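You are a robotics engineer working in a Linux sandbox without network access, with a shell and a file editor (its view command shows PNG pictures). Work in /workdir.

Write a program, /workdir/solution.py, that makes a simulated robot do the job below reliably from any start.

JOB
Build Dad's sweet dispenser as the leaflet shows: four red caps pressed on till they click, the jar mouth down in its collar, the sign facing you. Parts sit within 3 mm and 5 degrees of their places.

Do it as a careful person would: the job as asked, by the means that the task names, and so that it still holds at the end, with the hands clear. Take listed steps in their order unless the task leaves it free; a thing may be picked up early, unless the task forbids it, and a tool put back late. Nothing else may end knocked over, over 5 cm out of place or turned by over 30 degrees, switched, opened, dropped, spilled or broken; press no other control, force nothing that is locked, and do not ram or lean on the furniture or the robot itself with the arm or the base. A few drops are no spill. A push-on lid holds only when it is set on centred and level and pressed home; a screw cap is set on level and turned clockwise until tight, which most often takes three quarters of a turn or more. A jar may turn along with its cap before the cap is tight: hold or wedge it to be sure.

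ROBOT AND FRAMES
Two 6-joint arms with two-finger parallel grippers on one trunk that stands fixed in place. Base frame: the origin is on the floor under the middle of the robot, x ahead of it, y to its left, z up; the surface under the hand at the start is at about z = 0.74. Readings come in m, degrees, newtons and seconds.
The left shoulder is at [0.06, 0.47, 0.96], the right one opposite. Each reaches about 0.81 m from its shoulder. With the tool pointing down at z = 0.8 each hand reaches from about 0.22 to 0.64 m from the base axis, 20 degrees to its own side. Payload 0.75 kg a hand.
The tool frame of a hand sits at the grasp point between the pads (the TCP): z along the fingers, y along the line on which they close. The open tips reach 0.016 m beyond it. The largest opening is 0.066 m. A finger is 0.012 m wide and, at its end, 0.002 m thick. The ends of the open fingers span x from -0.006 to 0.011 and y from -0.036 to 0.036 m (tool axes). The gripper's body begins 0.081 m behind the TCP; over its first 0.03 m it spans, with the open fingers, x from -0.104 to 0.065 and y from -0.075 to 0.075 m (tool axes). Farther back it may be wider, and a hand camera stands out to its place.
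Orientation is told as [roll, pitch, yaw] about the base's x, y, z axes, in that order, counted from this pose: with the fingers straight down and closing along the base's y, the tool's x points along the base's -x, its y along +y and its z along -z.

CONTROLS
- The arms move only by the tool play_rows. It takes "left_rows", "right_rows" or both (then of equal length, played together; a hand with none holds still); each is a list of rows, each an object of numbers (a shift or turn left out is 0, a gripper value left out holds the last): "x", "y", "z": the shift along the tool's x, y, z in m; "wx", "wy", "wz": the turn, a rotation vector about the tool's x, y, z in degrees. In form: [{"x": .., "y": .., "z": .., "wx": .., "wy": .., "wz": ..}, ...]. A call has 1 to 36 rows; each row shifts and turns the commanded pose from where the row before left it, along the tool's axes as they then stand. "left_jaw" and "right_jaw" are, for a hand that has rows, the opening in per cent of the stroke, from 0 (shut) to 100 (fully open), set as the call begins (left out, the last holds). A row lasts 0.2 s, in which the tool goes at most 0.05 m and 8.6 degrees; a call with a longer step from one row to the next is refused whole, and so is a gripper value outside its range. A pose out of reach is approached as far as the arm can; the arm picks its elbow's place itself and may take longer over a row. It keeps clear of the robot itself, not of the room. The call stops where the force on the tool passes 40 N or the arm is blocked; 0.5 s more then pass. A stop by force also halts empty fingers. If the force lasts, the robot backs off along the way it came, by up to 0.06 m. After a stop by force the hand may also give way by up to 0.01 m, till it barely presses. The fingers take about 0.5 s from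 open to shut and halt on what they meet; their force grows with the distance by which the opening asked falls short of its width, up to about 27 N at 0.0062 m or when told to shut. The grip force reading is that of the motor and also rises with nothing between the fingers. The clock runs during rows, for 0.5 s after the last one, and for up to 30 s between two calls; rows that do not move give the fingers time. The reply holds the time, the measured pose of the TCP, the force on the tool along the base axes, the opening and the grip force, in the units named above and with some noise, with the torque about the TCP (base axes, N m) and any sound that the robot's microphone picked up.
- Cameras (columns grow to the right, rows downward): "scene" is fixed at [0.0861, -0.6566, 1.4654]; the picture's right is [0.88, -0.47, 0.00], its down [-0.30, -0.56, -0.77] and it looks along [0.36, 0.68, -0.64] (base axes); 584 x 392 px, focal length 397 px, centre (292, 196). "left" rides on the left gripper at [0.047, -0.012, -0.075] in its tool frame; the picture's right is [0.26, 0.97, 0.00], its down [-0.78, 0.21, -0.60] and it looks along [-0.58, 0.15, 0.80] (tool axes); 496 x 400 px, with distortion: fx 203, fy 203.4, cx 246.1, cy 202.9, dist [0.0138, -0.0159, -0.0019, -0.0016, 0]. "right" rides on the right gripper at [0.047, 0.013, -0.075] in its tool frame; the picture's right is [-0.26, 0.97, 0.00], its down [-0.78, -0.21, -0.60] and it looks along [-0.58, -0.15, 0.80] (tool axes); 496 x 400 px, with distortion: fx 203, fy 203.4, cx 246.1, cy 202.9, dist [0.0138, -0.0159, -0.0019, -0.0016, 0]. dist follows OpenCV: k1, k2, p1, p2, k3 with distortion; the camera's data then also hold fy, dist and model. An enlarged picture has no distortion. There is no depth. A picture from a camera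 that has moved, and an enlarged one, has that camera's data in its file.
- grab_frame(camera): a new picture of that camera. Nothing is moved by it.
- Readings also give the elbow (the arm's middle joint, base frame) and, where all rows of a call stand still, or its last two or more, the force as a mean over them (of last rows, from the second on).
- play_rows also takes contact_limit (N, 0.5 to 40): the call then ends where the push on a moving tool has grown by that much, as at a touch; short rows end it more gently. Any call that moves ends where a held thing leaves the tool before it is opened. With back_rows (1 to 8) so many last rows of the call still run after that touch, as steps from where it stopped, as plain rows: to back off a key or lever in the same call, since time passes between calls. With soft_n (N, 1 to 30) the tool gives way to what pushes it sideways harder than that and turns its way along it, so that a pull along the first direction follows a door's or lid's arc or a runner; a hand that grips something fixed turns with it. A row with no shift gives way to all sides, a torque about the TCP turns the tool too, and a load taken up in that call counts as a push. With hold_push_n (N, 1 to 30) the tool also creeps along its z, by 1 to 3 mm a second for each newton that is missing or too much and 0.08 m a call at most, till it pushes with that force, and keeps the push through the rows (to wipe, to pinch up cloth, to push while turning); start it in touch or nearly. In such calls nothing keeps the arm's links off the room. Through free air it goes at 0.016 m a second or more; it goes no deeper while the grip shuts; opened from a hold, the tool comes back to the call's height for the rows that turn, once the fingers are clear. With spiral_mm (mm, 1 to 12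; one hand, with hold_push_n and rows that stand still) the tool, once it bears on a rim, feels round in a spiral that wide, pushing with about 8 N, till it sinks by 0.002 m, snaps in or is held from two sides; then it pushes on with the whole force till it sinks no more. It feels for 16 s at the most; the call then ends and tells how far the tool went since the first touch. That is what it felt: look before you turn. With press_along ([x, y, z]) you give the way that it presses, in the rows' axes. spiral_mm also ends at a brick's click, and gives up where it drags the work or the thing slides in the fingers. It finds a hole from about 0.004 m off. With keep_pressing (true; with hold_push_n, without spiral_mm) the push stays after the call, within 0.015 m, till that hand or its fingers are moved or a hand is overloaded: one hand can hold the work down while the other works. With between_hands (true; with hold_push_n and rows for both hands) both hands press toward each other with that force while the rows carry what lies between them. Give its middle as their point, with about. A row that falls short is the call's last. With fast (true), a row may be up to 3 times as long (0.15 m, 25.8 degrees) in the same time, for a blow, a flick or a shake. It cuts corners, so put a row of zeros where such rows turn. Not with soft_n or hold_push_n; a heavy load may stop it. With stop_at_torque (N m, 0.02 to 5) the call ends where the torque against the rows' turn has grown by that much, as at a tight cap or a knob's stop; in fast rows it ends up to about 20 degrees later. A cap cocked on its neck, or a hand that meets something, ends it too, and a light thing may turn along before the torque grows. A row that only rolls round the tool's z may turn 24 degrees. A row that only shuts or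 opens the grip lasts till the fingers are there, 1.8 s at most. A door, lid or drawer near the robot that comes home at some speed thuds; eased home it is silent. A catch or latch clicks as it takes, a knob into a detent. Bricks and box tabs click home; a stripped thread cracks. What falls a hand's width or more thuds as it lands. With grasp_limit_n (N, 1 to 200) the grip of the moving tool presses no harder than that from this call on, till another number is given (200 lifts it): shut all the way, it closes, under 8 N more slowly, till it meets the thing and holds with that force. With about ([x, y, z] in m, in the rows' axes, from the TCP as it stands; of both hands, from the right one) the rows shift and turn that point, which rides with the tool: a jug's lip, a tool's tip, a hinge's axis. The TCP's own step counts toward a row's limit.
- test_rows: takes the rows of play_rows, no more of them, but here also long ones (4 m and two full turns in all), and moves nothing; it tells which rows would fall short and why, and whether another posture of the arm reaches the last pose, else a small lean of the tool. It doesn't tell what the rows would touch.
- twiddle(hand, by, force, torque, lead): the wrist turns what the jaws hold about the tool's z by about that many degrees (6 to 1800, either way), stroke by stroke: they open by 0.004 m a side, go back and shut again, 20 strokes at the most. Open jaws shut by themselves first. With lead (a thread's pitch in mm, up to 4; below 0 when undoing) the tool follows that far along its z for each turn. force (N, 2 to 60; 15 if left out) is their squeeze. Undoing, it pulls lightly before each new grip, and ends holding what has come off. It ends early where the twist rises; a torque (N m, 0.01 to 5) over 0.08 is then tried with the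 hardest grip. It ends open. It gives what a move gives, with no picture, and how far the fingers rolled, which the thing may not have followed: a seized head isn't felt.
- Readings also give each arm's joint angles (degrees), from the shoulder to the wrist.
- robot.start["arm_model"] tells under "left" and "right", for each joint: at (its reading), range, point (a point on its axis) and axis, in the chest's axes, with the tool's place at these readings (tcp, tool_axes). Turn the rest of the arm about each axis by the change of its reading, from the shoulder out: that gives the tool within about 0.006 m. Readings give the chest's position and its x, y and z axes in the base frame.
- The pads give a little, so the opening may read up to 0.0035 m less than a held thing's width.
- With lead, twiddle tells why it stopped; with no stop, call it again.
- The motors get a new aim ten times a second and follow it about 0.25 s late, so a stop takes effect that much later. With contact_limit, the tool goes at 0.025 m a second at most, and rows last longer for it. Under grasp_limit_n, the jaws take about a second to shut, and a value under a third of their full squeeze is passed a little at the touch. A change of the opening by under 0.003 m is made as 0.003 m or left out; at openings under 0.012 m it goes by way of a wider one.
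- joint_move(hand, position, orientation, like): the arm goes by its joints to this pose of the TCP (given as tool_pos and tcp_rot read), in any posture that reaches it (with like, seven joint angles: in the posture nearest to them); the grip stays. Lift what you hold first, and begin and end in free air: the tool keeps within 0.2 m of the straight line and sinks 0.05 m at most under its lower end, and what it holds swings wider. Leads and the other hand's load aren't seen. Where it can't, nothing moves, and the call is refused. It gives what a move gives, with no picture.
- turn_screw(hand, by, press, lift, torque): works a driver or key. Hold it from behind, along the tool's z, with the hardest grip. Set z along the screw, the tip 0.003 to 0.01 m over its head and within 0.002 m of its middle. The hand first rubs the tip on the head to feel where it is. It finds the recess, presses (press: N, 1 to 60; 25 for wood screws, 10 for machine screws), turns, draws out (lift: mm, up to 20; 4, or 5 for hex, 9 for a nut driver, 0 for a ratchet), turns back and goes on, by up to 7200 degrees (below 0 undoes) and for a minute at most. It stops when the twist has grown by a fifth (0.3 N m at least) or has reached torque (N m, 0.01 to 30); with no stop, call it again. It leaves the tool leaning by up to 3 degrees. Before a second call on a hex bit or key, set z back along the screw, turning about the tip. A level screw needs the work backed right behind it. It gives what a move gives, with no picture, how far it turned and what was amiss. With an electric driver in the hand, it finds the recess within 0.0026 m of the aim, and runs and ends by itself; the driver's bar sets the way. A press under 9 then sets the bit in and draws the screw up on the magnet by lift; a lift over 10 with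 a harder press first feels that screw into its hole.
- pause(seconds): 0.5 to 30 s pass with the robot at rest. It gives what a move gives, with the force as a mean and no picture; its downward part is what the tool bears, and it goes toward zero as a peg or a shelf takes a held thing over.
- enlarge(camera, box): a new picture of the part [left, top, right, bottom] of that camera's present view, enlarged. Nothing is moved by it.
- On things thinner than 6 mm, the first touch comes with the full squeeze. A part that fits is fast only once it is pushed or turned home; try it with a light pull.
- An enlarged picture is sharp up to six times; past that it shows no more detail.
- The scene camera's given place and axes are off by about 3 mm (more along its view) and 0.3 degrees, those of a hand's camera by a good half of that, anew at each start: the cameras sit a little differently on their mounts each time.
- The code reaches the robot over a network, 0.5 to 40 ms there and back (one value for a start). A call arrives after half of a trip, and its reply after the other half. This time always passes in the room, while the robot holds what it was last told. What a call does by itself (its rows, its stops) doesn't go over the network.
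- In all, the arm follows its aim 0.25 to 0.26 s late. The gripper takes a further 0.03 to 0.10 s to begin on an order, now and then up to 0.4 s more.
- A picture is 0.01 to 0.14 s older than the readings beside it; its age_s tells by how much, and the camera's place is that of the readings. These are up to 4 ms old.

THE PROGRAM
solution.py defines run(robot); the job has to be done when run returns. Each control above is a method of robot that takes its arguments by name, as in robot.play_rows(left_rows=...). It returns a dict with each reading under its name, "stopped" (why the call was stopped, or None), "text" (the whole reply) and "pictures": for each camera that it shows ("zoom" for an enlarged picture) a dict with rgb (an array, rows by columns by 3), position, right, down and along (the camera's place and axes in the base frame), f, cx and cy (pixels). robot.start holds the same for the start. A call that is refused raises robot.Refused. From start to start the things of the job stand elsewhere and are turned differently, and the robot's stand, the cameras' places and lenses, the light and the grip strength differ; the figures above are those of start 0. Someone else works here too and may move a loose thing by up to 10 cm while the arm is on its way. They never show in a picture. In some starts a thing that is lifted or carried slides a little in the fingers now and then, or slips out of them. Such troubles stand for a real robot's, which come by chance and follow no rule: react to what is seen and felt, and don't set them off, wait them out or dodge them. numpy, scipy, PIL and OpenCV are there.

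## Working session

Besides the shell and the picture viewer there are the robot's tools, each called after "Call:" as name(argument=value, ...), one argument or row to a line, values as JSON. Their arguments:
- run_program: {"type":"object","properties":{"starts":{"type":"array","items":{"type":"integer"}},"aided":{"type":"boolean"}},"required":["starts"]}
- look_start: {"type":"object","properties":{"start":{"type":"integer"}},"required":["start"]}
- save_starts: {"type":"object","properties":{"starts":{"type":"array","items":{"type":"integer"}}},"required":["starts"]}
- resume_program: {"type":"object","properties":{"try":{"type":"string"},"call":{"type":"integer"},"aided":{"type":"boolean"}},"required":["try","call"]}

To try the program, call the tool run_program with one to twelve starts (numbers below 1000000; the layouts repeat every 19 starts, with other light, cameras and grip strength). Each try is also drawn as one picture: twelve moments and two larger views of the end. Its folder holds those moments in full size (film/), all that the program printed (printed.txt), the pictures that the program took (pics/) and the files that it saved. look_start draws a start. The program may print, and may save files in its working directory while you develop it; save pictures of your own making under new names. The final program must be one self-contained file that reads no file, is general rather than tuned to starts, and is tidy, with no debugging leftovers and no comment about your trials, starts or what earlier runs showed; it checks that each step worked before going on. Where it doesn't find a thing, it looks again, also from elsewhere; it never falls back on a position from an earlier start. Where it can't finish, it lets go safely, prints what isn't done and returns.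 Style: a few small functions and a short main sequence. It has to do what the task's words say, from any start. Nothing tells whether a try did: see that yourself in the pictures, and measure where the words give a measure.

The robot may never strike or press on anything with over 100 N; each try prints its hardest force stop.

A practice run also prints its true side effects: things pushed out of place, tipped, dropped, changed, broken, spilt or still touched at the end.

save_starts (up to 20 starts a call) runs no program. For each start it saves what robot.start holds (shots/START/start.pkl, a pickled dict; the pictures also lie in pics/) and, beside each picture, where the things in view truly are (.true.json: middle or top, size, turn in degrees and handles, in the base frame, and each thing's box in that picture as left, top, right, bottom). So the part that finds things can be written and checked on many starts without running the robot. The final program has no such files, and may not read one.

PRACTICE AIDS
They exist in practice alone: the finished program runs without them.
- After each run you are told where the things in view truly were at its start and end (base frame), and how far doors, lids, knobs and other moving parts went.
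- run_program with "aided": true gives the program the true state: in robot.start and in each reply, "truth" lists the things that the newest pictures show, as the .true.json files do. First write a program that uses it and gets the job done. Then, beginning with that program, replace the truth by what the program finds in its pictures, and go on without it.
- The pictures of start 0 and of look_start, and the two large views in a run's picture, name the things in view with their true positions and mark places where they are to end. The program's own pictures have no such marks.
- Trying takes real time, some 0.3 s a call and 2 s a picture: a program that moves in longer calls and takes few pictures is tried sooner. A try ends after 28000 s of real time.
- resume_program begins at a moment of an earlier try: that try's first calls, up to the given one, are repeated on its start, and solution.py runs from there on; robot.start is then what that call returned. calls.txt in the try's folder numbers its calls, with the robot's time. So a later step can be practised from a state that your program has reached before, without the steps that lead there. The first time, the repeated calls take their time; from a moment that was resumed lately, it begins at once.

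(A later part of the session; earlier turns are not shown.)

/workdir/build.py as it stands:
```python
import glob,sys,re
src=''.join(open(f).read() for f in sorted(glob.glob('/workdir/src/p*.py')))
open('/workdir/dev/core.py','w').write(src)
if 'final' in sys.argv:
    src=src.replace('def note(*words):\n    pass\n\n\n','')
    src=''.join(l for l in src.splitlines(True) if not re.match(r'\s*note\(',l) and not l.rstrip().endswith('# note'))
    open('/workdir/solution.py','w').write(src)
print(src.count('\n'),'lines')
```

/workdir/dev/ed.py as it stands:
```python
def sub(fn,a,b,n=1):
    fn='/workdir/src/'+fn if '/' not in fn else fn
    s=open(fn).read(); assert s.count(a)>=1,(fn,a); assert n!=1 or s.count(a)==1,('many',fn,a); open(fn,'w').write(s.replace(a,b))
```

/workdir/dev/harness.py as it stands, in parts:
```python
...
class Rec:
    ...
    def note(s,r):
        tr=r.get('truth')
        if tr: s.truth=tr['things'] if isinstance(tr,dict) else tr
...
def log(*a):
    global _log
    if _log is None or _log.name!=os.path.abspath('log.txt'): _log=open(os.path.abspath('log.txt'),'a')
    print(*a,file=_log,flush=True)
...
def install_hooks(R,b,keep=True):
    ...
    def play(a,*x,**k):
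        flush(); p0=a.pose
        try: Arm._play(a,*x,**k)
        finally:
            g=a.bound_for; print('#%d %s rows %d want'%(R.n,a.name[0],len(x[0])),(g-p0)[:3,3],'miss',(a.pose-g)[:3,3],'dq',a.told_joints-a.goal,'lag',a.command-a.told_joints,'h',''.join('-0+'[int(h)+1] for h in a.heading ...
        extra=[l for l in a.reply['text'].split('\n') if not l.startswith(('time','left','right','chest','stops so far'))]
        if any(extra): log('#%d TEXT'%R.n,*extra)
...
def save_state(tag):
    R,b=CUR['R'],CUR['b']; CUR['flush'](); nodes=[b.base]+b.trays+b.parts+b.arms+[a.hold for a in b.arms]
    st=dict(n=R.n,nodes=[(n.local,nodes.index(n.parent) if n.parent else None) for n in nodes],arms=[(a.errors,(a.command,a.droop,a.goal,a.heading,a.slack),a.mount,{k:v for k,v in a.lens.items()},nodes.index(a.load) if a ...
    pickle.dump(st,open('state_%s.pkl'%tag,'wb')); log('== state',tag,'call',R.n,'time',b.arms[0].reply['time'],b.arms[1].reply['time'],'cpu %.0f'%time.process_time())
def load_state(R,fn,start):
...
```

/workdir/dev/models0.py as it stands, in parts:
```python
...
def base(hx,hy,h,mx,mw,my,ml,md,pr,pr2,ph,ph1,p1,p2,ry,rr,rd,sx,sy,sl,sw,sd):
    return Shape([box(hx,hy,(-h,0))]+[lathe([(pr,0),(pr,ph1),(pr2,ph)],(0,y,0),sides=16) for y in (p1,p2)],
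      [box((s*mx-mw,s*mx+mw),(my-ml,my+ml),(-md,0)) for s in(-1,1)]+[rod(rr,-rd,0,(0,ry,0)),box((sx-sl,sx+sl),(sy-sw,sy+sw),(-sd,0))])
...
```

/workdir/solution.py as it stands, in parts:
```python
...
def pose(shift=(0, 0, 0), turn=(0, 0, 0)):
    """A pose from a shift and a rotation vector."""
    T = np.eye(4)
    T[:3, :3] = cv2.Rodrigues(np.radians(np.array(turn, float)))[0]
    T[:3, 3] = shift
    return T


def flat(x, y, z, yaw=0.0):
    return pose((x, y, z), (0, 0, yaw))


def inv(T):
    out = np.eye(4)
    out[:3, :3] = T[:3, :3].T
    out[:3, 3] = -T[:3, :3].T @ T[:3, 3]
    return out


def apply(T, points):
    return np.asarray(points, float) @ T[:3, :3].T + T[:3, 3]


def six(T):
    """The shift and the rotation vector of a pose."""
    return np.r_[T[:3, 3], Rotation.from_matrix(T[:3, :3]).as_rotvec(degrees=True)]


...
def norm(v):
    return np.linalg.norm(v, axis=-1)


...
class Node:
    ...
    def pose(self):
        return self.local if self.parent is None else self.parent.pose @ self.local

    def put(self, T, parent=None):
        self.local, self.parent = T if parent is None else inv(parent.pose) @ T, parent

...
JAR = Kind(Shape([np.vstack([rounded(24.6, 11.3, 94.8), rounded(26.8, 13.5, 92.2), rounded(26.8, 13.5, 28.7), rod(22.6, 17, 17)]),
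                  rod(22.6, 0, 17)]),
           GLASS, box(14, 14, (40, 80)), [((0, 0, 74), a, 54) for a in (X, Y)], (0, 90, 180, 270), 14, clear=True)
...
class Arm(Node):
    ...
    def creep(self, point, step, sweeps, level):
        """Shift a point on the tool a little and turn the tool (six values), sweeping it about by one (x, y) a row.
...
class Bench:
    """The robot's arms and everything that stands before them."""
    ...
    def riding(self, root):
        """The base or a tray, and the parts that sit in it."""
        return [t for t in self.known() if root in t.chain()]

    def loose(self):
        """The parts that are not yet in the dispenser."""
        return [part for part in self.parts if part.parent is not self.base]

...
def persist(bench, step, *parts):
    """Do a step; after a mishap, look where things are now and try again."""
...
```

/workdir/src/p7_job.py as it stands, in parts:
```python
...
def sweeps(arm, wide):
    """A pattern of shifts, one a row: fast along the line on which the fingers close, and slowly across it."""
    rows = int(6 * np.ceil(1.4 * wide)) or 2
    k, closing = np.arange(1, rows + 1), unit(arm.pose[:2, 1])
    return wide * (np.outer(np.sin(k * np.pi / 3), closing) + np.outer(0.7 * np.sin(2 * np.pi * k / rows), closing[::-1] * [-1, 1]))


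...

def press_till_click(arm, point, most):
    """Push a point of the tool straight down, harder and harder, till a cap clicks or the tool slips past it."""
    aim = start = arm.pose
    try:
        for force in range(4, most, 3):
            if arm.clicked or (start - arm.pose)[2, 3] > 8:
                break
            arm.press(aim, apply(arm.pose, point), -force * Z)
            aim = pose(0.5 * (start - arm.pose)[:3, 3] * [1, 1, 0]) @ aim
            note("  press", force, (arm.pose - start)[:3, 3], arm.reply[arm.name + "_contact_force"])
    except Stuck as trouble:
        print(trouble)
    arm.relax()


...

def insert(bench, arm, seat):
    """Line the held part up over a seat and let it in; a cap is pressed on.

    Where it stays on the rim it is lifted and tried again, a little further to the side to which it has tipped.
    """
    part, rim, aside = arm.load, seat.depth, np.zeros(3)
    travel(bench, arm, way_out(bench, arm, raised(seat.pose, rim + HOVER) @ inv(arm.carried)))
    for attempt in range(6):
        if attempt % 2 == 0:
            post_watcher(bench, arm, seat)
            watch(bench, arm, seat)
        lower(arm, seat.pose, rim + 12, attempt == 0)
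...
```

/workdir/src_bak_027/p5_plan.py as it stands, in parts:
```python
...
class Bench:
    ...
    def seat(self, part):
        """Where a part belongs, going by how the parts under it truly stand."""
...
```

```bash
cd /workdir && ls src && grep -n "def creep" -A48 src/p*.py | cut -d- -f3- | cut -c1-170; grep -n "def relax" -A14 src/p*.py | cut -d- -f3-; grep -n "def jaw" -A16 src/p*.py | cut -d- -f3-; cat dev/full.py; ls runs/044_*/state_cap_4.pkl runs/043_*/state_cap_4.pkl
```

```text
p1_geo.py
p2_kit.py
p3_arm.py
p4_see.py
p5_plan.py
p6_grip.py
p7_job.py
p8_main.py
src/p3_arm.py:241:    def creep(self, point, step, sweeps, level):
        """Shift a point on the tool a little and turn the tool (six values), sweeping it about by one (x, y) a row.

        The wrist and the sinking shoulder do this, as the other joints stick when they turn back; those join in
        only to keep the tool level.
        """
        J, start, move = self.jacobian(point), self.command.copy(), np.zeros(6)
        if not self.creeping:
            start[:3] -= (0.6 * self.slack * np.where(np.arange(6) == 1, 2 * np.minimum(self.heading, 0), self.heading))[:3]
        ways, joints = (range(6), range(6)) if level else ([0, 1, 2, 5], [1, 3, 4, 5])
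        move[joints] = np.linalg.solve(J[np.ix_(ways, joints)], step[ways])
        path = np.linspace(start, start + move, len(sweeps))
        path[:, 3:] += sweeps @ np.linalg.inv(J[[0, 1, 5], 3:])[:, :2].T
        self.play(list(path) + [start + move] * 2)
        self.goal, self.creeping = np.where(SLACK > 0, self.told_joints, self.command - self.droop), True

    def press(self, T, point, force):
        """Aim at a tool pose, and so far beyond it that a point which is held back pushes with this force."""
        self.follow([self.solve(T) + force @ np.degrees(self.jacobian(point)[:3]) / STIFFNESS], 4, False)

    def relax(self):
        """Stop pressing on whatever holds the arm back."""
        self.play(in_steps(self.command, self.told_joints + self.droop, 15) + [self.told_joints + self.droop] * 2)
        self.goal, self.heading = self.told_joints, np.zeros(6)

    def jaw(self, gap):
        self.play([self.command] * 3, **{self.name + "_jaw": float(np.clip(100 * gap / FULL_GAP, 0, 100))})

    def picture(self, points=None, margin=1.15):
        """An enlarged picture of the hand's camera that holds these points, with at most FINEST pixels a mm."""
        size, centre = np.array(self.lens["rgb"].shape[1::-1], float), np.array([self.lens["cx"], self.lens["cy"]])
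        low, high = np.zeros(2), size
        if points is not None:
            P = apply(inv(self.pose @ self.eye), points)
            pixels = np.clip(self.lens["f"] * P[:, :2] / np.maximum(P[:, 2:], 10) + centre, 0, size)
            least = max(1 / 6, self.lens["f"] / (FINEST * max(P[:, 2].min(), 10)))
            half = size / 2 * min(max((margin * np.ptp(pixels, axis=0) / size).max(), least), 1)
            middle = np.clip((pixels.min(0) + pixels.max(0)) / 2, half, size - half)
            low, high = middle - half, middle + half
        data = self.call(self.robot.enlarge, camera=self.name, box=np.r_[low, high].round(1).tolist())["pictures"]["zoom"]
        self.set_told(camera_pose(data) @ inv(self.mount))
        return View(data, self)
src/p3_arm.py:261:    def relax(self):
        """Stop pressing on whatever holds the arm back."""
        self.play(in_steps(self.command, self.told_joints + self.droop, 15) + [self.told_joints + self.droop] * 2)
        self.goal, self.heading = self.told_joints, np.zeros(6)

    def jaw(self, gap):
        self.play([self.command] * 3, **{self.name + "_jaw": float(np.clip(100 * gap / FULL_GAP, 0, 100))})

    def picture(self, points=None, margin=1.15):
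        """An enlarged picture of the hand's camera that holds these points, with at most FINEST pixels a mm."""
        size, centre = np.array(self.lens["rgb"].shape[1::-1], float), np.array([self.lens["cx"], self.lens["cy"]])
        low, high = np.zeros(2), size
        if points is not None:
            P = apply(inv(self.pose @ self.eye), points)
            pixels = np.clip(self.lens["f"] * P[:, :2] / np.maximum(P[:, 2:], 10) + centre, 0, size)
src/p3_arm.py:266:    def jaw(self, gap):
        self.play([self.command] * 3, **{self.name + "_jaw": float(np.clip(100 * gap / FULL_GAP, 0, 100))})

    def picture(self, points=None, margin=1.15):
        """An enlarged picture of the hand's camera that holds these points, with at most FINEST pixels a mm."""
        size, centre = np.array(self.lens["rgb"].shape[1::-1], float), np.array([self.lens["cx"], self.lens["cy"]])
        low, high = np.zeros(2), size
        if points is not None:
            P = apply(inv(self.pose @ self.eye), points)
            pixels = np.clip(self.lens["f"] * P[:, :2] / np.maximum(P[:, 2:], 10) + centre, 0, size)
            least = max(1 / 6, self.lens["f"] / (FINEST * max(P[:, 2].min(), 10)))
            half = size / 2 * min(max((margin * np.ptp(pixels, axis=0) / size).max(), least), 1)
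            middle = np.clip((pixels.min(0) + pixels.max(0)) / 2, half, size - half)
            low, high = middle - half, middle + half
        data = self.call(self.robot.enlarge, camera=self.name, box=np.r_[low, high].round(1).tolist())["pictures"]["zoom"]
        self.set_told(camera_pose(data) @ inv(self.mount))
        return View(data, self)
import sys; sys.path.insert(0,'/workdir/dev')
from harness import *
RESUME=None
def run(robot):
    R=Rec(robot); b=load_state(R,*RESUME) if RESUME else Bench(R); install_hooks(R,b); keep=core.Bench,core.persist
    def persist(bench,step,*parts):
        if RESUME and (step in(calibrate,survey) or step is bring_base and len(b.riding(b.base))>1): return
        todo=not parts or parts[0] in b.loose(); keep[1](bench,step,*parts)
        if todo and step is not calibrate: save_state({survey:'survey',bring_base:'base',review:'review'}.get(step) or parts[0].name.replace(' ','_'))
    core.Bench,core.persist=lambda r:b,persist
    try: core.run(R); log('LOOSE '+str([p.name for p in b.loose()]) if b.loose() else 'DONE')
    except Exception: log(traceback.format_exc()); print(traceback.format_exc()[-120:])
    core.Bench,core.persist=keep; CUR['flush']()
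runs/043_start76/state_cap_4.pkl
runs/043_start78/state_cap_4.pkl
runs/043_start80/state_cap_4.pkl
runs/043_start82/state_cap_4.pkl
runs/043_start84/state_cap_4.pkl
runs/043_start86/state_cap_4.pkl
runs/043_start88/state_cap_4.pkl
runs/043_start93/state_cap_4.pkl
runs/044_start100/state_cap_4.pkl
runs/044_start102/state_cap_4.pkl
runs/044_start104/state_cap_4.pkl
runs/044_start106/state_cap_4.pkl
runs/044_start108/state_cap_4.pkl
runs/044_start109/state_cap_4.pkl
runs/044_start110/state_cap_4.pkl
runs/044_start111/state_cap_4.pkl
runs/044_start113/state_cap_4.pkl
runs/044_start96/state_cap_4.pkl
```

```bash
cd /workdir && cd dev && python3 - <<'E'
from ed import sub
sub('p7_job.py','''def press_till_click(arm, point, most):''','''def centre(bench, arm, seat):
    """Shift the held part to the middle of a seat that leaves it much play."""
    part = arm.load
    for _ in range(3):
        if norm((seat.pose - part.pose)[:2, 3]) < 0.6:
            return
        for _ in range(6):
            miss = (seat.pose - part.pose)[:2, 3]
            if norm(miss) > 0.4:
                arm.creep(part.pose[:3, 3], np.r_[0.6 * miss, 0, 0, 0, 0], sweeps(arm, 0), False)
                note("  centre", six(inv(seat.pose) @ part.pose))
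        watch(bench, arm, seat)


def press_till_click(arm, point, most):''')
sub('p7_job.py','''        insert(bench, arm, seat)
    except Stuck:''','''        insert(bench, arm, seat)
        if part.kind is JAR:
            centre(bench, arm, seat)
    except Stuck:''')
E
cd .. && grep -n "centre" src/p*.py | grep -v "self.centre\|view.centre" | cut -c1-150; python3 build.py
cat > dev/expjar2.py <<'E'
import sys; sys.path.insert(0,'/workdir/dev')
from harness import *
RESUME=None
def run(robot):
    R=Rec(robot); keep=core.watch,core.centre_part,core.inspect
    try:
        b=load_state(R,*RESUME); install_hooks(R,b)
        jar=[p for p in b.parts if p.kind is JAR][0]
        def cmp(tag):
            T={t['name'][:3]:t for t in R.truth}
            if not all(k in T for k in('oak','upt','col')): return log('CMP',tag,'none')
            B=flat(*np.array(T['oak']['centre'])*1000,T['oak']['yaw']+90); L=lambda k:apply(inv(B),np.array(T[k]['centre'])*1000)
            log('CMP',tag,R.n,'est',apply(inv(b.base.pose),jar.middle)-[0,25,159.3],'true',L('upt')-[0,25,170],'plate',L('col')[:2]-[0,25],'tilt',T['upt']['tilt'])
        def watch(*a):
            r=keep[0](*a); cmp('watch'); return r
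        def centre(*a):
            cmp('before'); keep[1](*a); cmp('after')
        def inspect(*a):
            keep[2](*a); cmp('final')
        core.watch,core.centre_part,core.inspect=watch,centre,inspect
        for n in range(3):
            persist(b,install,jar)
            jar.put(jar.pose)
    except Exception: log(traceback.format_exc()); print(traceback.format_exc()[-120:])
    core.watch,core.centre_part,core.inspect=keep; CUR['flush']()
E
sed -i 's/def centre(bench/def centre_part(bench/; s/            centre(bench, arm, seat)/            centre_part(bench, arm, seat)/' src/p7_job.py; python3 build.py
cat > resx.sh <<'E'
#!/bin/bash
# resx.sh EXP RUNDIR TAG
S=${2##*start}; sed "s#^RESUME=None#RESUME=(\"/workdir/runs/$2/state_$3.pkl\",$S)#" dev/$1.py > solution.py; grep "== state $3 " runs/$2/log.txt
E
chmod +x resx.sh; ./resx.sh expjar2 044_start108 cap_4; cat dev/drysol.py; grep "== state cap_4" runs/044_*/log.txt | cut -c1-80
```

```text
src/p3_arm.py:271:        size, centre = np.array(self.lens["rgb"].shape[1::-1], float), np.array([self.lens["cx"], self.lens["cy"]])
src/p3_arm.py:275:            pixels = np.clip(self.lens["f"] * P[:, :2] / np.maximum(P[:, 2:], 10) + centre, 0, size)
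src/p5_plan.py:272:def standing_poses(bench, view, thing, centre, reach):
src/p5_plan.py:277:        shifts[:, 2] = bench.floor(shifts + centre) - TABLE
src/p5_plan.py:278:        shifts = shifts[shifts[:, 0] + centre[0] < bench.tray_of(thing).pose[0, 3] + 165]
src/p5_plan.py:280:            shifts = shifts[norm(shifts[:, :2] + centre[:2] - other.middle[:2]) > 14]
src/p5_plan.py:283:    turns = [flat(*centre[:2], TABLE - thing.shape.corners[:, 2].min(), yaw) for yaw in yaws]
src/p5_plan.py:284:    return rank_poses(view, thing, turns, shifts, spread_for(view, centre, step), 3)
src/p5_plan.py:287:def guesses(bench, views, thing, centre, reach):
src/p5_plan.py:296:        yield [(view, T) for view in views for T in standing_poses(bench, view, thing, centre, reach)], LIKELY
src/p5_plan.py:299:def find(bench, views, thing, centre, reach):
src/p5_plan.py:302:    for tries, needed in guesses(bench, views, thing, centre, reach):
src/p5_plan.py:321:def views_of(bench, arm, centre, reach):
src/p5_plan.py:325:        if len(views) < 3 and go_and_see(bench, arm, centre, 150 + 1.3 * reach, 12, sideways * arm.side, roll * arm.side):
src/p5_plan.py:326:            views.append(arm.picture(rod(reach, 0, 40, centre), 1.0))
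src/p5_plan.py:330:def find_at(bench, centre, reach, things):
src/p5_plan.py:332:    arm = min(bench.arms, key=lambda arm: (arm.load is not None, -arm.side * centre[1]))
src/p5_plan.py:334:    views = views_of(bench, arm, np.r_[centre[:2], TABLE], reach)
src/p5_plan.py:335:    return [thing for thing in things if not find(bench, views, thing, np.r_[centre[:2], TABLE], reach)]
src/p7_job.py:230:def centre(bench, arm, seat):
src/p7_job.py:240:                note("  centre", six(inv(seat.pose) @ part.pose))
src/p7_job.py:389:            centre(bench, arm, seat)
src/p7_job.py:486:            centred = abs(y - middle) < 8 and x < goal[0, 3] + 40
src/p7_job.py:487:            goal = flat(goal[0, 3] + 10, middle, goal[2, 3], yaw_of(bench.base.pose) + centred * np.clip(turn, -100, 100))
1975 lines
1975 lines
== state cap_4 call 637 time 1273.6 1313.8 cpu 95
# runs solution.py's run() on the fake robot with vision stubbed, to catch crashes before using the simulator
import sys,os; sys.path.insert(0,'/workdir/dev'); sys.path.insert(0,'/workdir'); os.makedirs('/tmp/dry',exist_ok=True); os.chdir('/tmp/dry'); open('log.txt','w'); open('moves.txt','w')
from dry import *
import harness
F=Fake(1); F.r['text']=''; F.w=10
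ls=harness.load_state
def load_state(R,fn,start):
    real=R.start; R.start={}; b=ls(R,fn,start); R.start=real
    for a in b.arms:
        h=a.name; F.T[h]=a.shoulder@frames(a.command)[-1]; F.q[h]=a.told_joints; F.M[h]=a.told; F.r[h+'_finger_gap']=a.gap/1000; F.a[h].mount=a.mount
    F.play_rows(); return b
harness.load_state=load_state
g0=core.grasp
def grasp(bench,arm,thing,grip,gap): F.w=grip.width; return g0(bench,arm,thing,grip,gap)
core.grasp=grasp; pr=F.play_rows
def play(**k):
    for h in('left','right'):
        if k.get(h+'_jaw')==0: F.r[h+'_finger_gap']=F.w/1000; del k[h+'_jaw']
    return pr(**k)
F.play_rows=play
import solution
pc=core.press_till_click
def ptc(a,p,m): pc(a,p,m); a.sounds=["snap"]*(m>10)
core.press_till_click=ptc
bf=core.best_fit; core.best_fit=lambda v,t,*a,**k:(t.put(flat(553,0,770,-90)) if t.kind is BASE and t.local is None else 0,.9)[1]
core.agreement=lambda e:.9
core.fit=lambda views,things,loose,others=(),*a,**k:.9
solution.run(F); os.system('tail -12 log.txt')
runs/044_start100/log.txt:== state cap_4 call 737 time 1381.9 1421.8 cpu 92
runs/044_start102/log.txt:== state cap_4 call 649 time 1249.3 1280.0 cpu 84
runs/044_start104/log.txt:== state cap_4 call 662 time 1288.4 1322.4 cpu 83
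runs/044_start106/log.txt:== state cap_4 call 644 time 1197.7 1240.9 cpu 82
runs/044_start108/log.txt:== state cap_4 call 637 time 1273.6 1313.8 cpu 95
runs/044_start109/log.txt:== state cap_4 call 629 time 1226.9 1266.1 cpu 79
runs/044_start110/log.txt:== state cap_4 call 653 time 1269.1 1310.6 cpu 80
runs/044_start111/log.txt:== state cap_4 call 607 time 1131.8 1168.6 cpu 89
runs/044_start113/log.txt:== state cap_4 call 778 time 1506.1 1550.0 cpu 94
runs/044_start96/log.txt:== state cap_4 call 704 time 1335.9 1373.2 cpu 95
```

```bash
cd /workdir && python3 dev/drysol.py | cut -c1-200
```

```text
#764   creep -3.4 [ 0.1  0.1  1.4 -0.4  0.6 -0. ]
#766   align [9.] [0. 0. 0. 0. 0. 0.]
#766   align [9.] [0. 0. 0. 0. 0. 0.]
#766   in hand [9.] [0. 0. 0. 0. 0. 0.]
#766  watch 2 9.0 [0. 0. 0. 0. 0. 0.] at [ 0.1  0.1  1.4 -0.4  0.6 -0. ] rise 1.8
CMP watch none
CMP before none
CMP after none
#772   align [9.] [0. 0. 0. 0. 0. 0.]
#772   align [9.] [0. 0. 0. 0. 0. 0.]
#772 inspect jar [9.] [0. 0. 0. 0. 0. 0.]
CMP final none
```

Call:
resume_program(
  try="044_start108",
  call=637,
  aided=true,
)

```text
refused: try: one of 058_start155, 058_start156, 058_start157, 058_start150, 058_start160, 058_start161, 058_start153, 058_start158, 058_start154, 058_start151, 058_start159, 058_start152
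```

```bash
cd /workdir && cat > dev/fulljar.py <<'E'
import sys; sys.path.insert(0,'/workdir/dev')
from harness import *
RESUME=None
def run(robot):
    R=Rec(robot); b=load_state(R,*RESUME) if RESUME else Bench(R); install_hooks(R,b); keep=core.Bench,core.persist,core.watch,core.centre_part,core.inspect
    jar=[p for p in b.parts if p.kind is JAR][0]
    def cmp(tag):
        try:
            T={t['name'][:3]:t for t in R.truth}
            if not all(k in T for k in('oak','upt','col')): return log('CMP',tag,'none')
            B=flat(*np.array(T['oak']['centre'])*1000,T['oak']['yaw']+90); L=lambda k:apply(inv(B),np.array(T[k]['centre'])*1000)
            log('CMP',tag,R.n,'est',apply(inv(b.base.pose),jar.middle)-[0,25,159.3],'true',L('upt')-[0,25,170],'plate',L('col')[:2]-[0,25],'tilt',T['upt']['tilt'])
        except Exception: log(traceback.format_exc())
    def watch(bench,arm,seat):
        r=keep[2](bench,arm,seat)
        if arm.load is jar: cmp('watch')
        return r
    def centre(*a):
        cmp('before'); keep[3](*a); cmp('after')
    def inspect(bench,arm,part,seat):
        keep[4](bench,arm,part,seat)
        if part is jar: cmp('final')
    def persist(bench,step,*parts):
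        if RESUME and (step in(calibrate,survey) or step is bring_base and len(b.riding(b.base))>1): return
        todo=not parts or parts[0] in b.loose(); keep[1](bench,step,*parts)
        if todo and parts and parts[0] is jar:
            for n in range(2): jar.put(jar.pose); jar.grips_tried=[]; keep[1](bench,step,*parts)
        if todo and step is not calibrate: save_state({survey:'survey',bring_base:'base',review:'review'}.get(step) or parts[0].name.replace(' ','_'))
    core.Bench,core.persist,core.watch,core.centre_part,core.inspect=lambda r:b,persist,watch,centre,inspect
    try: core.run(R); log('LOOSE '+str([p.name for p in b.loose()]) if b.loose() else 'DONE')
    except Exception: log(traceback.format_exc()); print(traceback.format_exc()[-120:])
    core.Bench,core.persist,core.watch,core.centre_part,core.inspect=keep; CUR['flush']()
E
./resx.sh fulljar 044_start108 cap_4; python3 dev/drysol.py | cut -c1-200 | tail -3; grep -c Traceback /tmp/dry/log.txt; cp dev/fulljar.py solution.py
```

```text
== state cap_4 call 637 time 1273.6 1313.8 cpu 95
== state review call 860 time 0.0 0.0 cpu 13
DONE
The dispenser is built.
0
```

Call:
run_program(
  starts=[162,163,164,165,166,167,168,169],
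  aided=true,
)

```text
start 162: the program ran to its end; ended at 1957 s after 1025 calls; force stops 0; side effects: none; picture: runs/059_start162/film.png
truly, at the start (base frame, m): oak dispenser base middle [0.604, -0.049, 0.759], turned -93.0 degrees; sweet chute middle [0.598, 0.178, 0.765], turned -88.0 degrees; grooved side board middle [0.595, 0.293, 0.816], turned -88.0 degrees; grooved side board middle [0.593, 0.363, 0.816], turned -88.0 degrees; dosing drum middle [0.451, 0.207, 0.773], turned -88.0 degrees; dispenser panel middle [0.63, -0.32, 0.78], turned -90.0 degrees; acrylic pane middle [0.63, -0.412, 0.78], turned -90.0 degrees; collared top plate middle [0.45, -0.24, 0.759], turned -90.0 degrees; upturned glass jar middle [0.454, -0.411, 0.793], turned 96.0 degrees; sweet dish middle [0.453, 0.324, 0.755], turned -139.0 degrees; chalkboard sign middle [0.63, -0.228, 0.773], turned -90.0 degrees; dowel cap middle [0.56, -0.212, 0.754], turned -90.0 degrees; dowel cap middle [0.486, -0.32, 0.754], turned -112.0 degrees; dowel cap middle [0.56, -0.272, 0.754], turned -90.0 degrees; dowel cap middle [0.523, -0.356, 0.754], turned 116.0 degrees; woodwork tray middle [0.525, 0.261, 0.759], turned -88.0 degrees
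truly, at the end (base frame, m): oak dispenser base middle [0.411, -0.004, 0.759], turned -92.0 degrees; sweet chute middle [0.435, -0.005, 0.789], turned -93.0 degrees; grooved side board middle [0.435, -0.039, 0.824], turned 88.0 degrees; grooved side board middle [0.437, 0.029, 0.824], turned -92.0 degrees; dosing drum middle [0.436, -0.012, 0.844], turned -92.0 degrees; acrylic pane middle [0.402, -0.004, 0.84], turned -92.0 degrees; collared top plate middle [0.437, -0.004, 0.883], turned 88.0 degrees; upturned glass jar middle [0.437, -0.005, 0.929], turned -93.0 degrees; sweet dish middle [0.36, -0.002, 0.774], turned -6.0 degrees; chalkboard sign middle [0.346, -0.067, 0.783], turned -92.0 degrees; dowel cap middle [0.415, -0.038, 0.89], turned -33.0 degrees; dowel cap middle [0.457, 0.028, 0.89], turned 65.0 degrees; dowel cap middle [0.417, 0.03, 0.89], turned 148.0 degrees; dowel cap middle [0.455, -0.04, 0.89], turned -38.0 degrees
Mishap: the sign does not sit right
The dispenser is built.

start 163: the program ran to its end; ended at 1758 s after 965 calls; force stops 0; side effects: none; picture: runs/059_start163/film.png
truly, at the start (base frame, m): oak dispenser base middle [0.458, -0.021, 0.759], turned 79.0 degrees; sweet chute middle [0.496, 0.178, 0.765], turned -89.0 degrees; grooved side board middle [0.494, 0.293, 0.816], turned -89.0 degrees; grooved side board middle [0.493, 0.363, 0.816], turned -89.0 degrees; dosing drum middle [0.35, 0.209, 0.773], turned -89.0 degrees; dispenser panel middle [0.53, -0.32, 0.78], turned -90.0 degrees; acrylic pane middle [0.53, -0.412, 0.78], turned -90.0 degrees; collared top plate middle [0.35, -0.24, 0.759], turned -90.0 degrees; upturned glass jar middle [0.343, -0.339, 0.793], turned -40.0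 degrees; sweet dish middle [0.366, 0.368, 0.755], turned -70.0 degrees; chalkboard sign middle [0.53, -0.228, 0.773], turned -90.0 degrees; dowel cap middle [0.46, -0.212, 0.754], turned -90.0 degrees; dowel cap middle [0.413, -0.379, 0.754], turned 141.0 degrees; dowel cap middle [0.46, -0.272, 0.754], turned -90.0 degrees; dowel cap middle [0.459, -0.371, 0.754], turned -73.0 degrees; fittings tray middle [0.425, -0.32, 0.751], turned -90.0 degrees
truly, at the end (base frame, m): oak dispenser base middle [0.362, -0.003, 0.759], turned -89.0 degrees; sweet chute middle [0.387, -0.003, 0.789], turned -89.0 degrees; grooved side board middle [0.387, 0.031, 0.824], turned -89.0 degrees; grooved side board middle [0.388, -0.037, 0.824], turned 91.0 degrees; dosing drum middle [0.387, -0.01, 0.844], turned -89.0 degrees; acrylic pane middle [0.354, -0.004, 0.84], turned 91.0 degrees; collared top plate middle [0.388, -0.004, 0.883], turned 91.0 degrees; upturned glass jar middle [0.389, -0.005, 0.929], turned 91.0 degrees; sweet dish middle [0.311, -0.004, 0.774], turned 50.0 degrees; chalkboard sign middle [0.301, -0.07, 0.783], turned -89.0 degrees; dowel cap middle [0.408, -0.037, 0.89], turned -90.0 degrees; dowel cap middle [0.407, 0.031, 0.89], turned 96.0 degrees; dowel cap middle [0.368, -0.037, 0.89], turned 46.0 degrees; dowel cap middle [0.367, 0.031, 0.89], turned -146.0 degrees; fittings tray middle [0.426, -0.32, 0.751], turned -90.0 degrees; woodwork tray middle [0.425, 0.263, 0.759], turned -89.0 degrees
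The dispenser is built.

start 164: the program ran to its end; ended at 1916 s after 1060 calls; force stops 0; side effects: none; picture: runs/059_start164/film.png
truly, at the start (base frame, m): oak dispenser base middle [0.514, 0.015, 0.759], turned -94.0 degrees; sweet chute middle [0.495, 0.225, 0.765], turned -90.0 degrees; grooved side board middle [0.495, 0.34, 0.816], turned -90.0 degrees; grooved side board middle [0.495, 0.41, 0.816], turned -90.0 degrees; dosing drum middle [0.349, 0.257, 0.773], turned -90.0 degrees; dispenser panel middle [0.524, -0.275, 0.78], turned -89.0 degrees; acrylic pane middle [0.526, -0.367, 0.78], turned -89.0 degrees; collared top plate middle [0.335, -0.23, 0.759], turned 86.0 degrees; upturned glass jar middle [0.304, -0.333, 0.793], turned -69.0 degrees; sweet dish middle [0.35, 0.405, 0.755], turned -90.0 degrees; chalkboard sign middle [0.523, -0.183, 0.773], turned -89.0 degrees; dowel cap middle [0.452, -0.169, 0.754], turned -89.0 degrees; dowel cap middle [0.44, -0.285, 0.754], turned -62.0 degrees; dowel cap middle [0.453, -0.229, 0.754], turned -89.0 degrees; dowel cap middle [0.387, -0.306, 0.754], turned -75.0 degrees; fittings tray middle [0.419, -0.277, 0.751], turned -89.0 degrees
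truly, at the end (base frame, m): oak dispenser base middle [0.361, 0.015, 0.759], turned -90.0 degrees; sweet chute middle [0.386, 0.015, 0.789], turned -90.0 degrees; grooved side board middle [0.386, -0.019, 0.824], turned 90.0 degrees; grooved side board middle [0.386, 0.049, 0.824], turned -90.0 degrees; dosing drum middle [0.386, 0.006, 0.844], turned -90.0 degrees; dispenser panel middle [0.42, 0.015, 0.84], turned -90.0 degrees; acrylic pane middle [0.353, 0.015, 0.84], turned 90.0 degrees; collared top plate middle [0.387, 0.014, 0.883], turned -90.0 degrees; upturned glass jar middle [0.388, 0.013, 0.929], turned 91.0 degrees; sweet dish middle [0.31, 0.014, 0.774], turned -132.0 degrees; chalkboard sign middle [0.3, -0.051, 0.783], turned -90.0 degrees; dowel cap middle [0.366, -0.019, 0.89], turned 178.0 degrees; dowel cap middle [0.366, 0.049, 0.89], turned -166.0 degrees; dowel cap middle [0.406, -0.019, 0.89], turned 32.0 degrees; dowel cap middle [0.406, 0.049, 0.89], turned -179.0 degrees; woodwork tray middle [0.423, 0.31, 0.759], turned -90.0 degrees
The dispenser is built.

start 165: the program ran to its end; ended at 1917 s after 1039 calls; force stops 0; side effects: none; picture: runs/059_start165/film.png
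truly, at the start (base frame, m): oak dispenser base middle [0.519, 0.018, 0.759], turned -76.0 degrees; sweet chute middle [0.546, 0.23, 0.765], turned -90.0 degrees; grooved side board middle [0.546, 0.345, 0.816], turned -90.0 degrees; grooved side board middle [0.545, 0.415, 0.816], turned -90.0 degrees; dosing drum middle [0.4, 0.262, 0.773], turned -90.0 degrees; dispenser panel middle [0.58, -0.27, 0.78], turned -90.0 degrees; acrylic pane middle [0.58, -0.362, 0.78], turned -90.0 degrees; collared top plate middle [0.425, -0.217, 0.759], turned -136.0 degrees; upturned glass jar middle [0.358, -0.377, 0.793], turned -109.0 degrees; sweet dish middle [0.434, 0.393, 0.755], turned 18.0 degrees; chalkboard sign middle [0.58, -0.178, 0.773], turned -90.0 degrees; dowel cap middle [0.51, -0.162, 0.754], turned -90.0 degrees; dowel cap middle [0.435, -0.367, 0.754], turned 148.0 degrees; dowel cap middle [0.51, -0.222, 0.754], turned -90.0 degrees; dowel cap middle [0.478, -0.338, 0.754], turned -23.0 degrees; fittings tray middle [0.475, -0.27, 0.751], turned -90.0 degrees
truly, at the end (base frame, m): oak dispenser base middle [0.369, 0.012, 0.759], turned -89.0 degrees; sweet chute middle [0.395, 0.012, 0.789], turned -90.0 degrees; grooved side board middle [0.394, 0.046, 0.824], turned -89.0 degrees; grooved side board middle [0.395, -0.022, 0.824], turned 91.0 degrees; dosing drum middle [0.394, 0.003, 0.844], turned -90.0 degrees; acrylic pane middle [0.36, 0.012, 0.84], turned -90.0 degrees; collared top plate middle [0.395, 0.012, 0.883], turned 90.0 degrees; upturned glass jar middle [0.395, 0.011, 0.929], turned -179.0 degrees; sweet dish middle [0.319, 0.011, 0.774], turned -131.0 degrees; chalkboard sign middle [0.307, -0.054, 0.783], turned -90.0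 degrees; dowel cap middle [0.375, -0.022, 0.89], turned -29.0 degrees; dowel cap middle [0.374, 0.046, 0.89], turned 14.0 degrees; dowel cap middle [0.415, -0.022, 0.89], turned 32.0 degrees; dowel cap middle [0.414, 0.046, 0.89], turned 161.0 degrees
Mishap: the base is not where it was
The dispenser is built.

start 166: the program ran to its end; ended at 1929 s after 1021 calls; force stops 0; side effects: none; picture: runs/059_start166/film.png
truly, at the start (base frame, m): oak dispenser base middle [0.414, -0.008, 0.759], turned -171.0 degrees; sweet chute middle [0.447, 0.175, 0.765], turned -89.0 degrees; grooved side board middle [0.446, 0.29, 0.816], turned -89.0 degrees; grooved side board middle [0.446, 0.36, 0.816], turned -89.0 degrees; dosing drum middle [0.301, 0.206, 0.773], turned -89.0 degrees; dispenser panel middle [0.48, -0.32, 0.78], turned -90.0 degrees; acrylic pane middle [0.48, -0.412, 0.78], turned -90.0 degrees; collared top plate middle [0.3, -0.24, 0.759], turned -90.0 degrees; upturned glass jar middle [0.314, -0.44, 0.793], turned 1.0 degrees; sweet dish middle [0.288, 0.329, 0.755], turned 9.0 degrees; chalkboard sign middle [0.48, -0.228, 0.773], turned -90.0 degrees; dowel cap middle [0.41, -0.212, 0.754], turned -90.0 degrees; dowel cap middle [0.376, -0.392, 0.754], turned -114.0 degrees; dowel cap middle [0.41, -0.272, 0.754], turned -90.0 degrees; dowel cap middle [0.372, -0.329, 0.754], turned 36.0 degrees; fittings tray middle [0.375, -0.32, 0.751], turned -90.0 degrees
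truly, at the end (base frame, m): oak dispenser base middle [0.363, -0.005, 0.759], turned -90.0 degrees; sweet chute middle [0.388, -0.005, 0.789], turned -90.0 degrees; grooved side board middle [0.388, 0.029, 0.824], turned -90.0 degrees; grooved side board middle [0.388, -0.039, 0.824], turned 90.0 degrees; dosing drum middle [0.388, -0.011, 0.844], turned -90.0 degrees; dispenser panel middle [0.421, -0.005, 0.84], turned 90.0 degrees; acrylic pane middle [0.354, -0.005, 0.84], turned 90.0 degrees; collared top plate middle [0.389, -0.004, 0.883], turned 90.0 degrees; upturned glass jar middle [0.39, -0.004, 0.929], turned 0.0 degrees; sweet dish middle [0.312, -0.004, 0.774], turned 130.0 degrees; chalkboard sign middle [0.299, -0.07, 0.783], turned -90.0 degrees; dowel cap middle [0.368, -0.039, 0.89], turned 15.0 degrees; dowel cap middle [0.368, 0.029, 0.89], turned 109.0 degrees; dowel cap middle [0.408, 0.029, 0.89], turned 16.0 degrees; dowel cap middle [0.408, -0.039, 0.89], turned -178.0 degrees; fittings tray middle [0.376, -0.32, 0.751], turned -90.0 degrees
The dispenser is built.

start 167: the program ran to its end; ended at 2126 s after 1122 calls; force stops 0; side effects: none; picture: runs/059_start167/film.png
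truly, at the start (base frame, m): oak dispenser base middle [0.516, 0.011, 0.759], turned 15.0 degrees; sweet chute middle [0.545, 0.225, 0.765], turned -90.0 degrees; grooved side board middle [0.545, 0.34, 0.816], turned -90.0 degrees; grooved side board middle [0.545, 0.41, 0.816], turned -90.0 degrees; dosing drum middle [0.399, 0.257, 0.773], turned -90.0 degrees; dispenser panel middle [0.577, -0.282, 0.78], turned -94.0 degrees; acrylic pane middle [0.57, -0.374, 0.78], turned -94.0 degrees; collared top plate middle [0.403, -0.19, 0.759], turned -94.0 degrees; upturned glass jar middle [0.397, -0.275, 0.793], turned -4.0 degrees; sweet dish middle [0.419, 0.377, 0.755], turned -20.0 degrees; chalkboard sign middle [0.583, -0.19, 0.773], turned -94.0 degrees; dowel cap middle [0.514, -0.169, 0.754], turned -94.0 degrees; dowel cap middle [0.462, -0.299, 0.754], turned -12.0 degrees; dowel cap middle [0.51, -0.229, 0.754], turned -94.0 degrees; dowel cap middle [0.506, -0.289, 0.754], turned -94.0 degrees; fittings tray middle [0.472, -0.275, 0.751], turned -94.0 degrees
truly, at the end (base frame, m): oak dispenser base middle [0.367, 0.014, 0.759], turned -92.0 degrees; sweet chute middle [0.393, 0.012, 0.789], turned -92.0 degrees; grooved side board middle [0.391, -0.021, 0.824], turned 88.0 degrees; grooved side board middle [0.394, 0.047, 0.824], turned -92.0 degrees; dosing drum middle [0.392, 0.005, 0.844], turned -92.0 degrees; acrylic pane middle [0.359, 0.014, 0.84], turned -92.0 degrees; collared top plate middle [0.394, 0.012, 0.883], turned 88.0 degrees; upturned glass jar middle [0.394, 0.011, 0.929], turned -2.0 degrees; sweet dish middle [0.316, 0.016, 0.774], turned 81.0 degrees; chalkboard sign middle [0.303, -0.05, 0.783], turned -93.0 degrees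; dowel cap middle [0.371, -0.02, 0.89], turned -53.0 degrees; dowel cap middle [0.411, -0.022, 0.89], turned -73.0 degrees; dowel cap middle [0.374, 0.047, 0.89], turned 125.0 degrees; dowel cap middle [0.414, 0.046, 0.89], turned 69.0 degrees; woodwork tray middle [0.473, 0.31, 0.759], turned -90.0 degrees
The dispenser is built.

start 168: the program ran to its end; ended at 1897 s after 1052 calls; force stops 0; side effects: none; picture: runs/059_start168/film.png
truly, at the start (base frame, m): oak dispenser base middle [0.492, 0.011, 0.759], turned -92.0 degrees; sweet chute middle [0.495, 0.225, 0.765], turned -90.0 degrees; grooved side board middle [0.495, 0.34, 0.816], turned -90.0 degrees; grooved side board middle [0.495, 0.41, 0.816], turned -90.0 degrees; dosing drum middle [0.349, 0.257, 0.773], turned -90.0 degrees; dispenser panel middle [0.53, -0.27, 0.78], turned -90.0 degrees; acrylic pane middle [0.53, -0.362, 0.78], turned -90.0 degrees; collared top plate middle [0.35, -0.19, 0.759], turned -90.0 degrees; upturned glass jar middle [0.327, -0.37, 0.793], turned -62.0 degrees; sweet dish middle [0.368, 0.402, 0.755], turned -63.0 degrees; chalkboard sign middle [0.53, -0.178, 0.773], turned -90.0 degrees; dowel cap middle [0.46, -0.162, 0.754], turned -90.0 degrees; dowel cap middle [0.417, -0.271, 0.754], turned -55.0 degrees; dowel cap middle [0.46, -0.222, 0.754], turned -90.0 degrees; dowel cap middle [0.421, -0.362, 0.754], turned -57.0 degrees; woodwork tray middle [0.425, 0.31, 0.759], turned -90.0 degrees
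truly, at the end (base frame, m): oak dispenser base middle [0.368, 0.018, 0.759], turned -90.0 degrees; sweet chute middle [0.394, 0.017, 0.789], turned -90.0 degrees; grooved side board middle [0.394, 0.051, 0.824], turned -90.0 degrees; grooved side board middle [0.393, -0.017, 0.824], turned 90.0 degrees; dosing drum middle [0.393, 0.01, 0.844], turned -90.0 degrees; acrylic pane middle [0.36, 0.017, 0.84], turned 90.0 degrees; collared top plate middle [0.394, 0.017, 0.883], turned -90.0 degrees; upturned glass jar middle [0.396, 0.017, 0.929], turned 90.0 degrees; sweet dish middle [0.317, 0.017, 0.774], turned -2.0 degrees; chalkboard sign middle [0.306, -0.048, 0.783], turned -90.0 degrees; dowel cap middle [0.373, -0.017, 0.89], turned 177.0 degrees; dowel cap middle [0.374, 0.051, 0.89], turned -162.0 degrees; dowel cap middle [0.413, -0.017, 0.89], turned -134.0 degrees; dowel cap middle [0.414, 0.051, 0.89], turned 89.0 degrees; woodwork tray middle [0.425, 0.31, 0.759], turned -90.0 degrees; fittings tray middle [0.426, -0.27, 0.751], turned -90.0 degrees
The dispenser is built.

start 169: the program ran to its end; ended at 2128 s after 1161 calls; force stops 0; side effects: none; picture: runs/059_start169/film.png
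truly, at the start (base frame, m): oak dispenser base middle [0.557, -0.095, 0.759], turned -92.0 degrees; sweet chute middle [0.545, 0.125, 0.765], turned -90.0 degrees; grooved side board middle [0.545, 0.24, 0.816], turned -90.0 degrees; grooved side board middle [0.545, 0.31, 0.816], turned -90.0 degrees; dosing drum middle [0.399, 0.157, 0.773], turned -90.0 degrees; dispenser panel middle [0.576, -0.371, 0.78], turned -91.0 degrees; acrylic pane middle [0.575, -0.463, 0.78], turned -91.0 degrees; collared top plate middle [0.398, -0.288, 0.759], turned -91.0 degrees; upturned glass jar middle [0.385, -0.442, 0.793], turned -91.0 degrees; sweet dish middle [0.42, 0.29, 0.755], turned 16.0 degrees; chalkboard sign middle [0.578, -0.279, 0.773], turned -91.0 degrees; dowel cap middle [0.508, -0.261, 0.754], turned -91.0 degrees; dowel cap middle [0.481, -0.453, 0.754], turned -58.0 degrees; dowel cap middle [0.507, -0.321, 0.754], turned -91.0 degrees; dowel cap middle [0.437, -0.45, 0.754], turned 71.0 degrees; woodwork tray middle [0.475, 0.21, 0.759], turned -90.0 degrees
truly, at the end (base frame, m): oak dispenser base middle [0.428, -0.088, 0.759], turned -81.0 degrees; sweet chute middle [0.452, -0.084, 0.789], turned -82.0 degrees; grooved side board middle [0.447, -0.05, 0.824], turned -81.0 degrees; grooved side board middle [0.457, -0.118, 0.824], turned 99.0 degrees; dosing drum middle [0.453, -0.091, 0.844], turned -81.0 degrees; acrylic pane middle [0.418, -0.089, 0.84], turned 99.0 degrees; collared top plate middle [0.452, -0.085, 0.883], turned 99.0 degrees; upturned glass jar middle [0.451, -0.086, 0.929], turned -171.0 degrees; sweet dish middle [0.377, -0.096, 0.774], turned -125.0 degrees; chalkboard sign middle [0.375, -0.163, 0.783], turned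 -81.0 degrees; dowel cap middle [0.477, -0.115, 0.89], turned 25.0 degrees; dowel cap middle [0.427, -0.053, 0.89], turned -122.0 degrees; dowel cap middle [0.437, -0.121, 0.89], turned 95.0 degrees; dowel cap middle [0.467, -0.047, 0.89], turned -11.0 degrees; fittings tray middle [0.47, -0.369, 0.751], turned -91.0 degrees
Mishap: the base is not where it was
Mishap: no clear way for the left arm
Mishap: the cap 2 does not go in
The dispenser is built.
```

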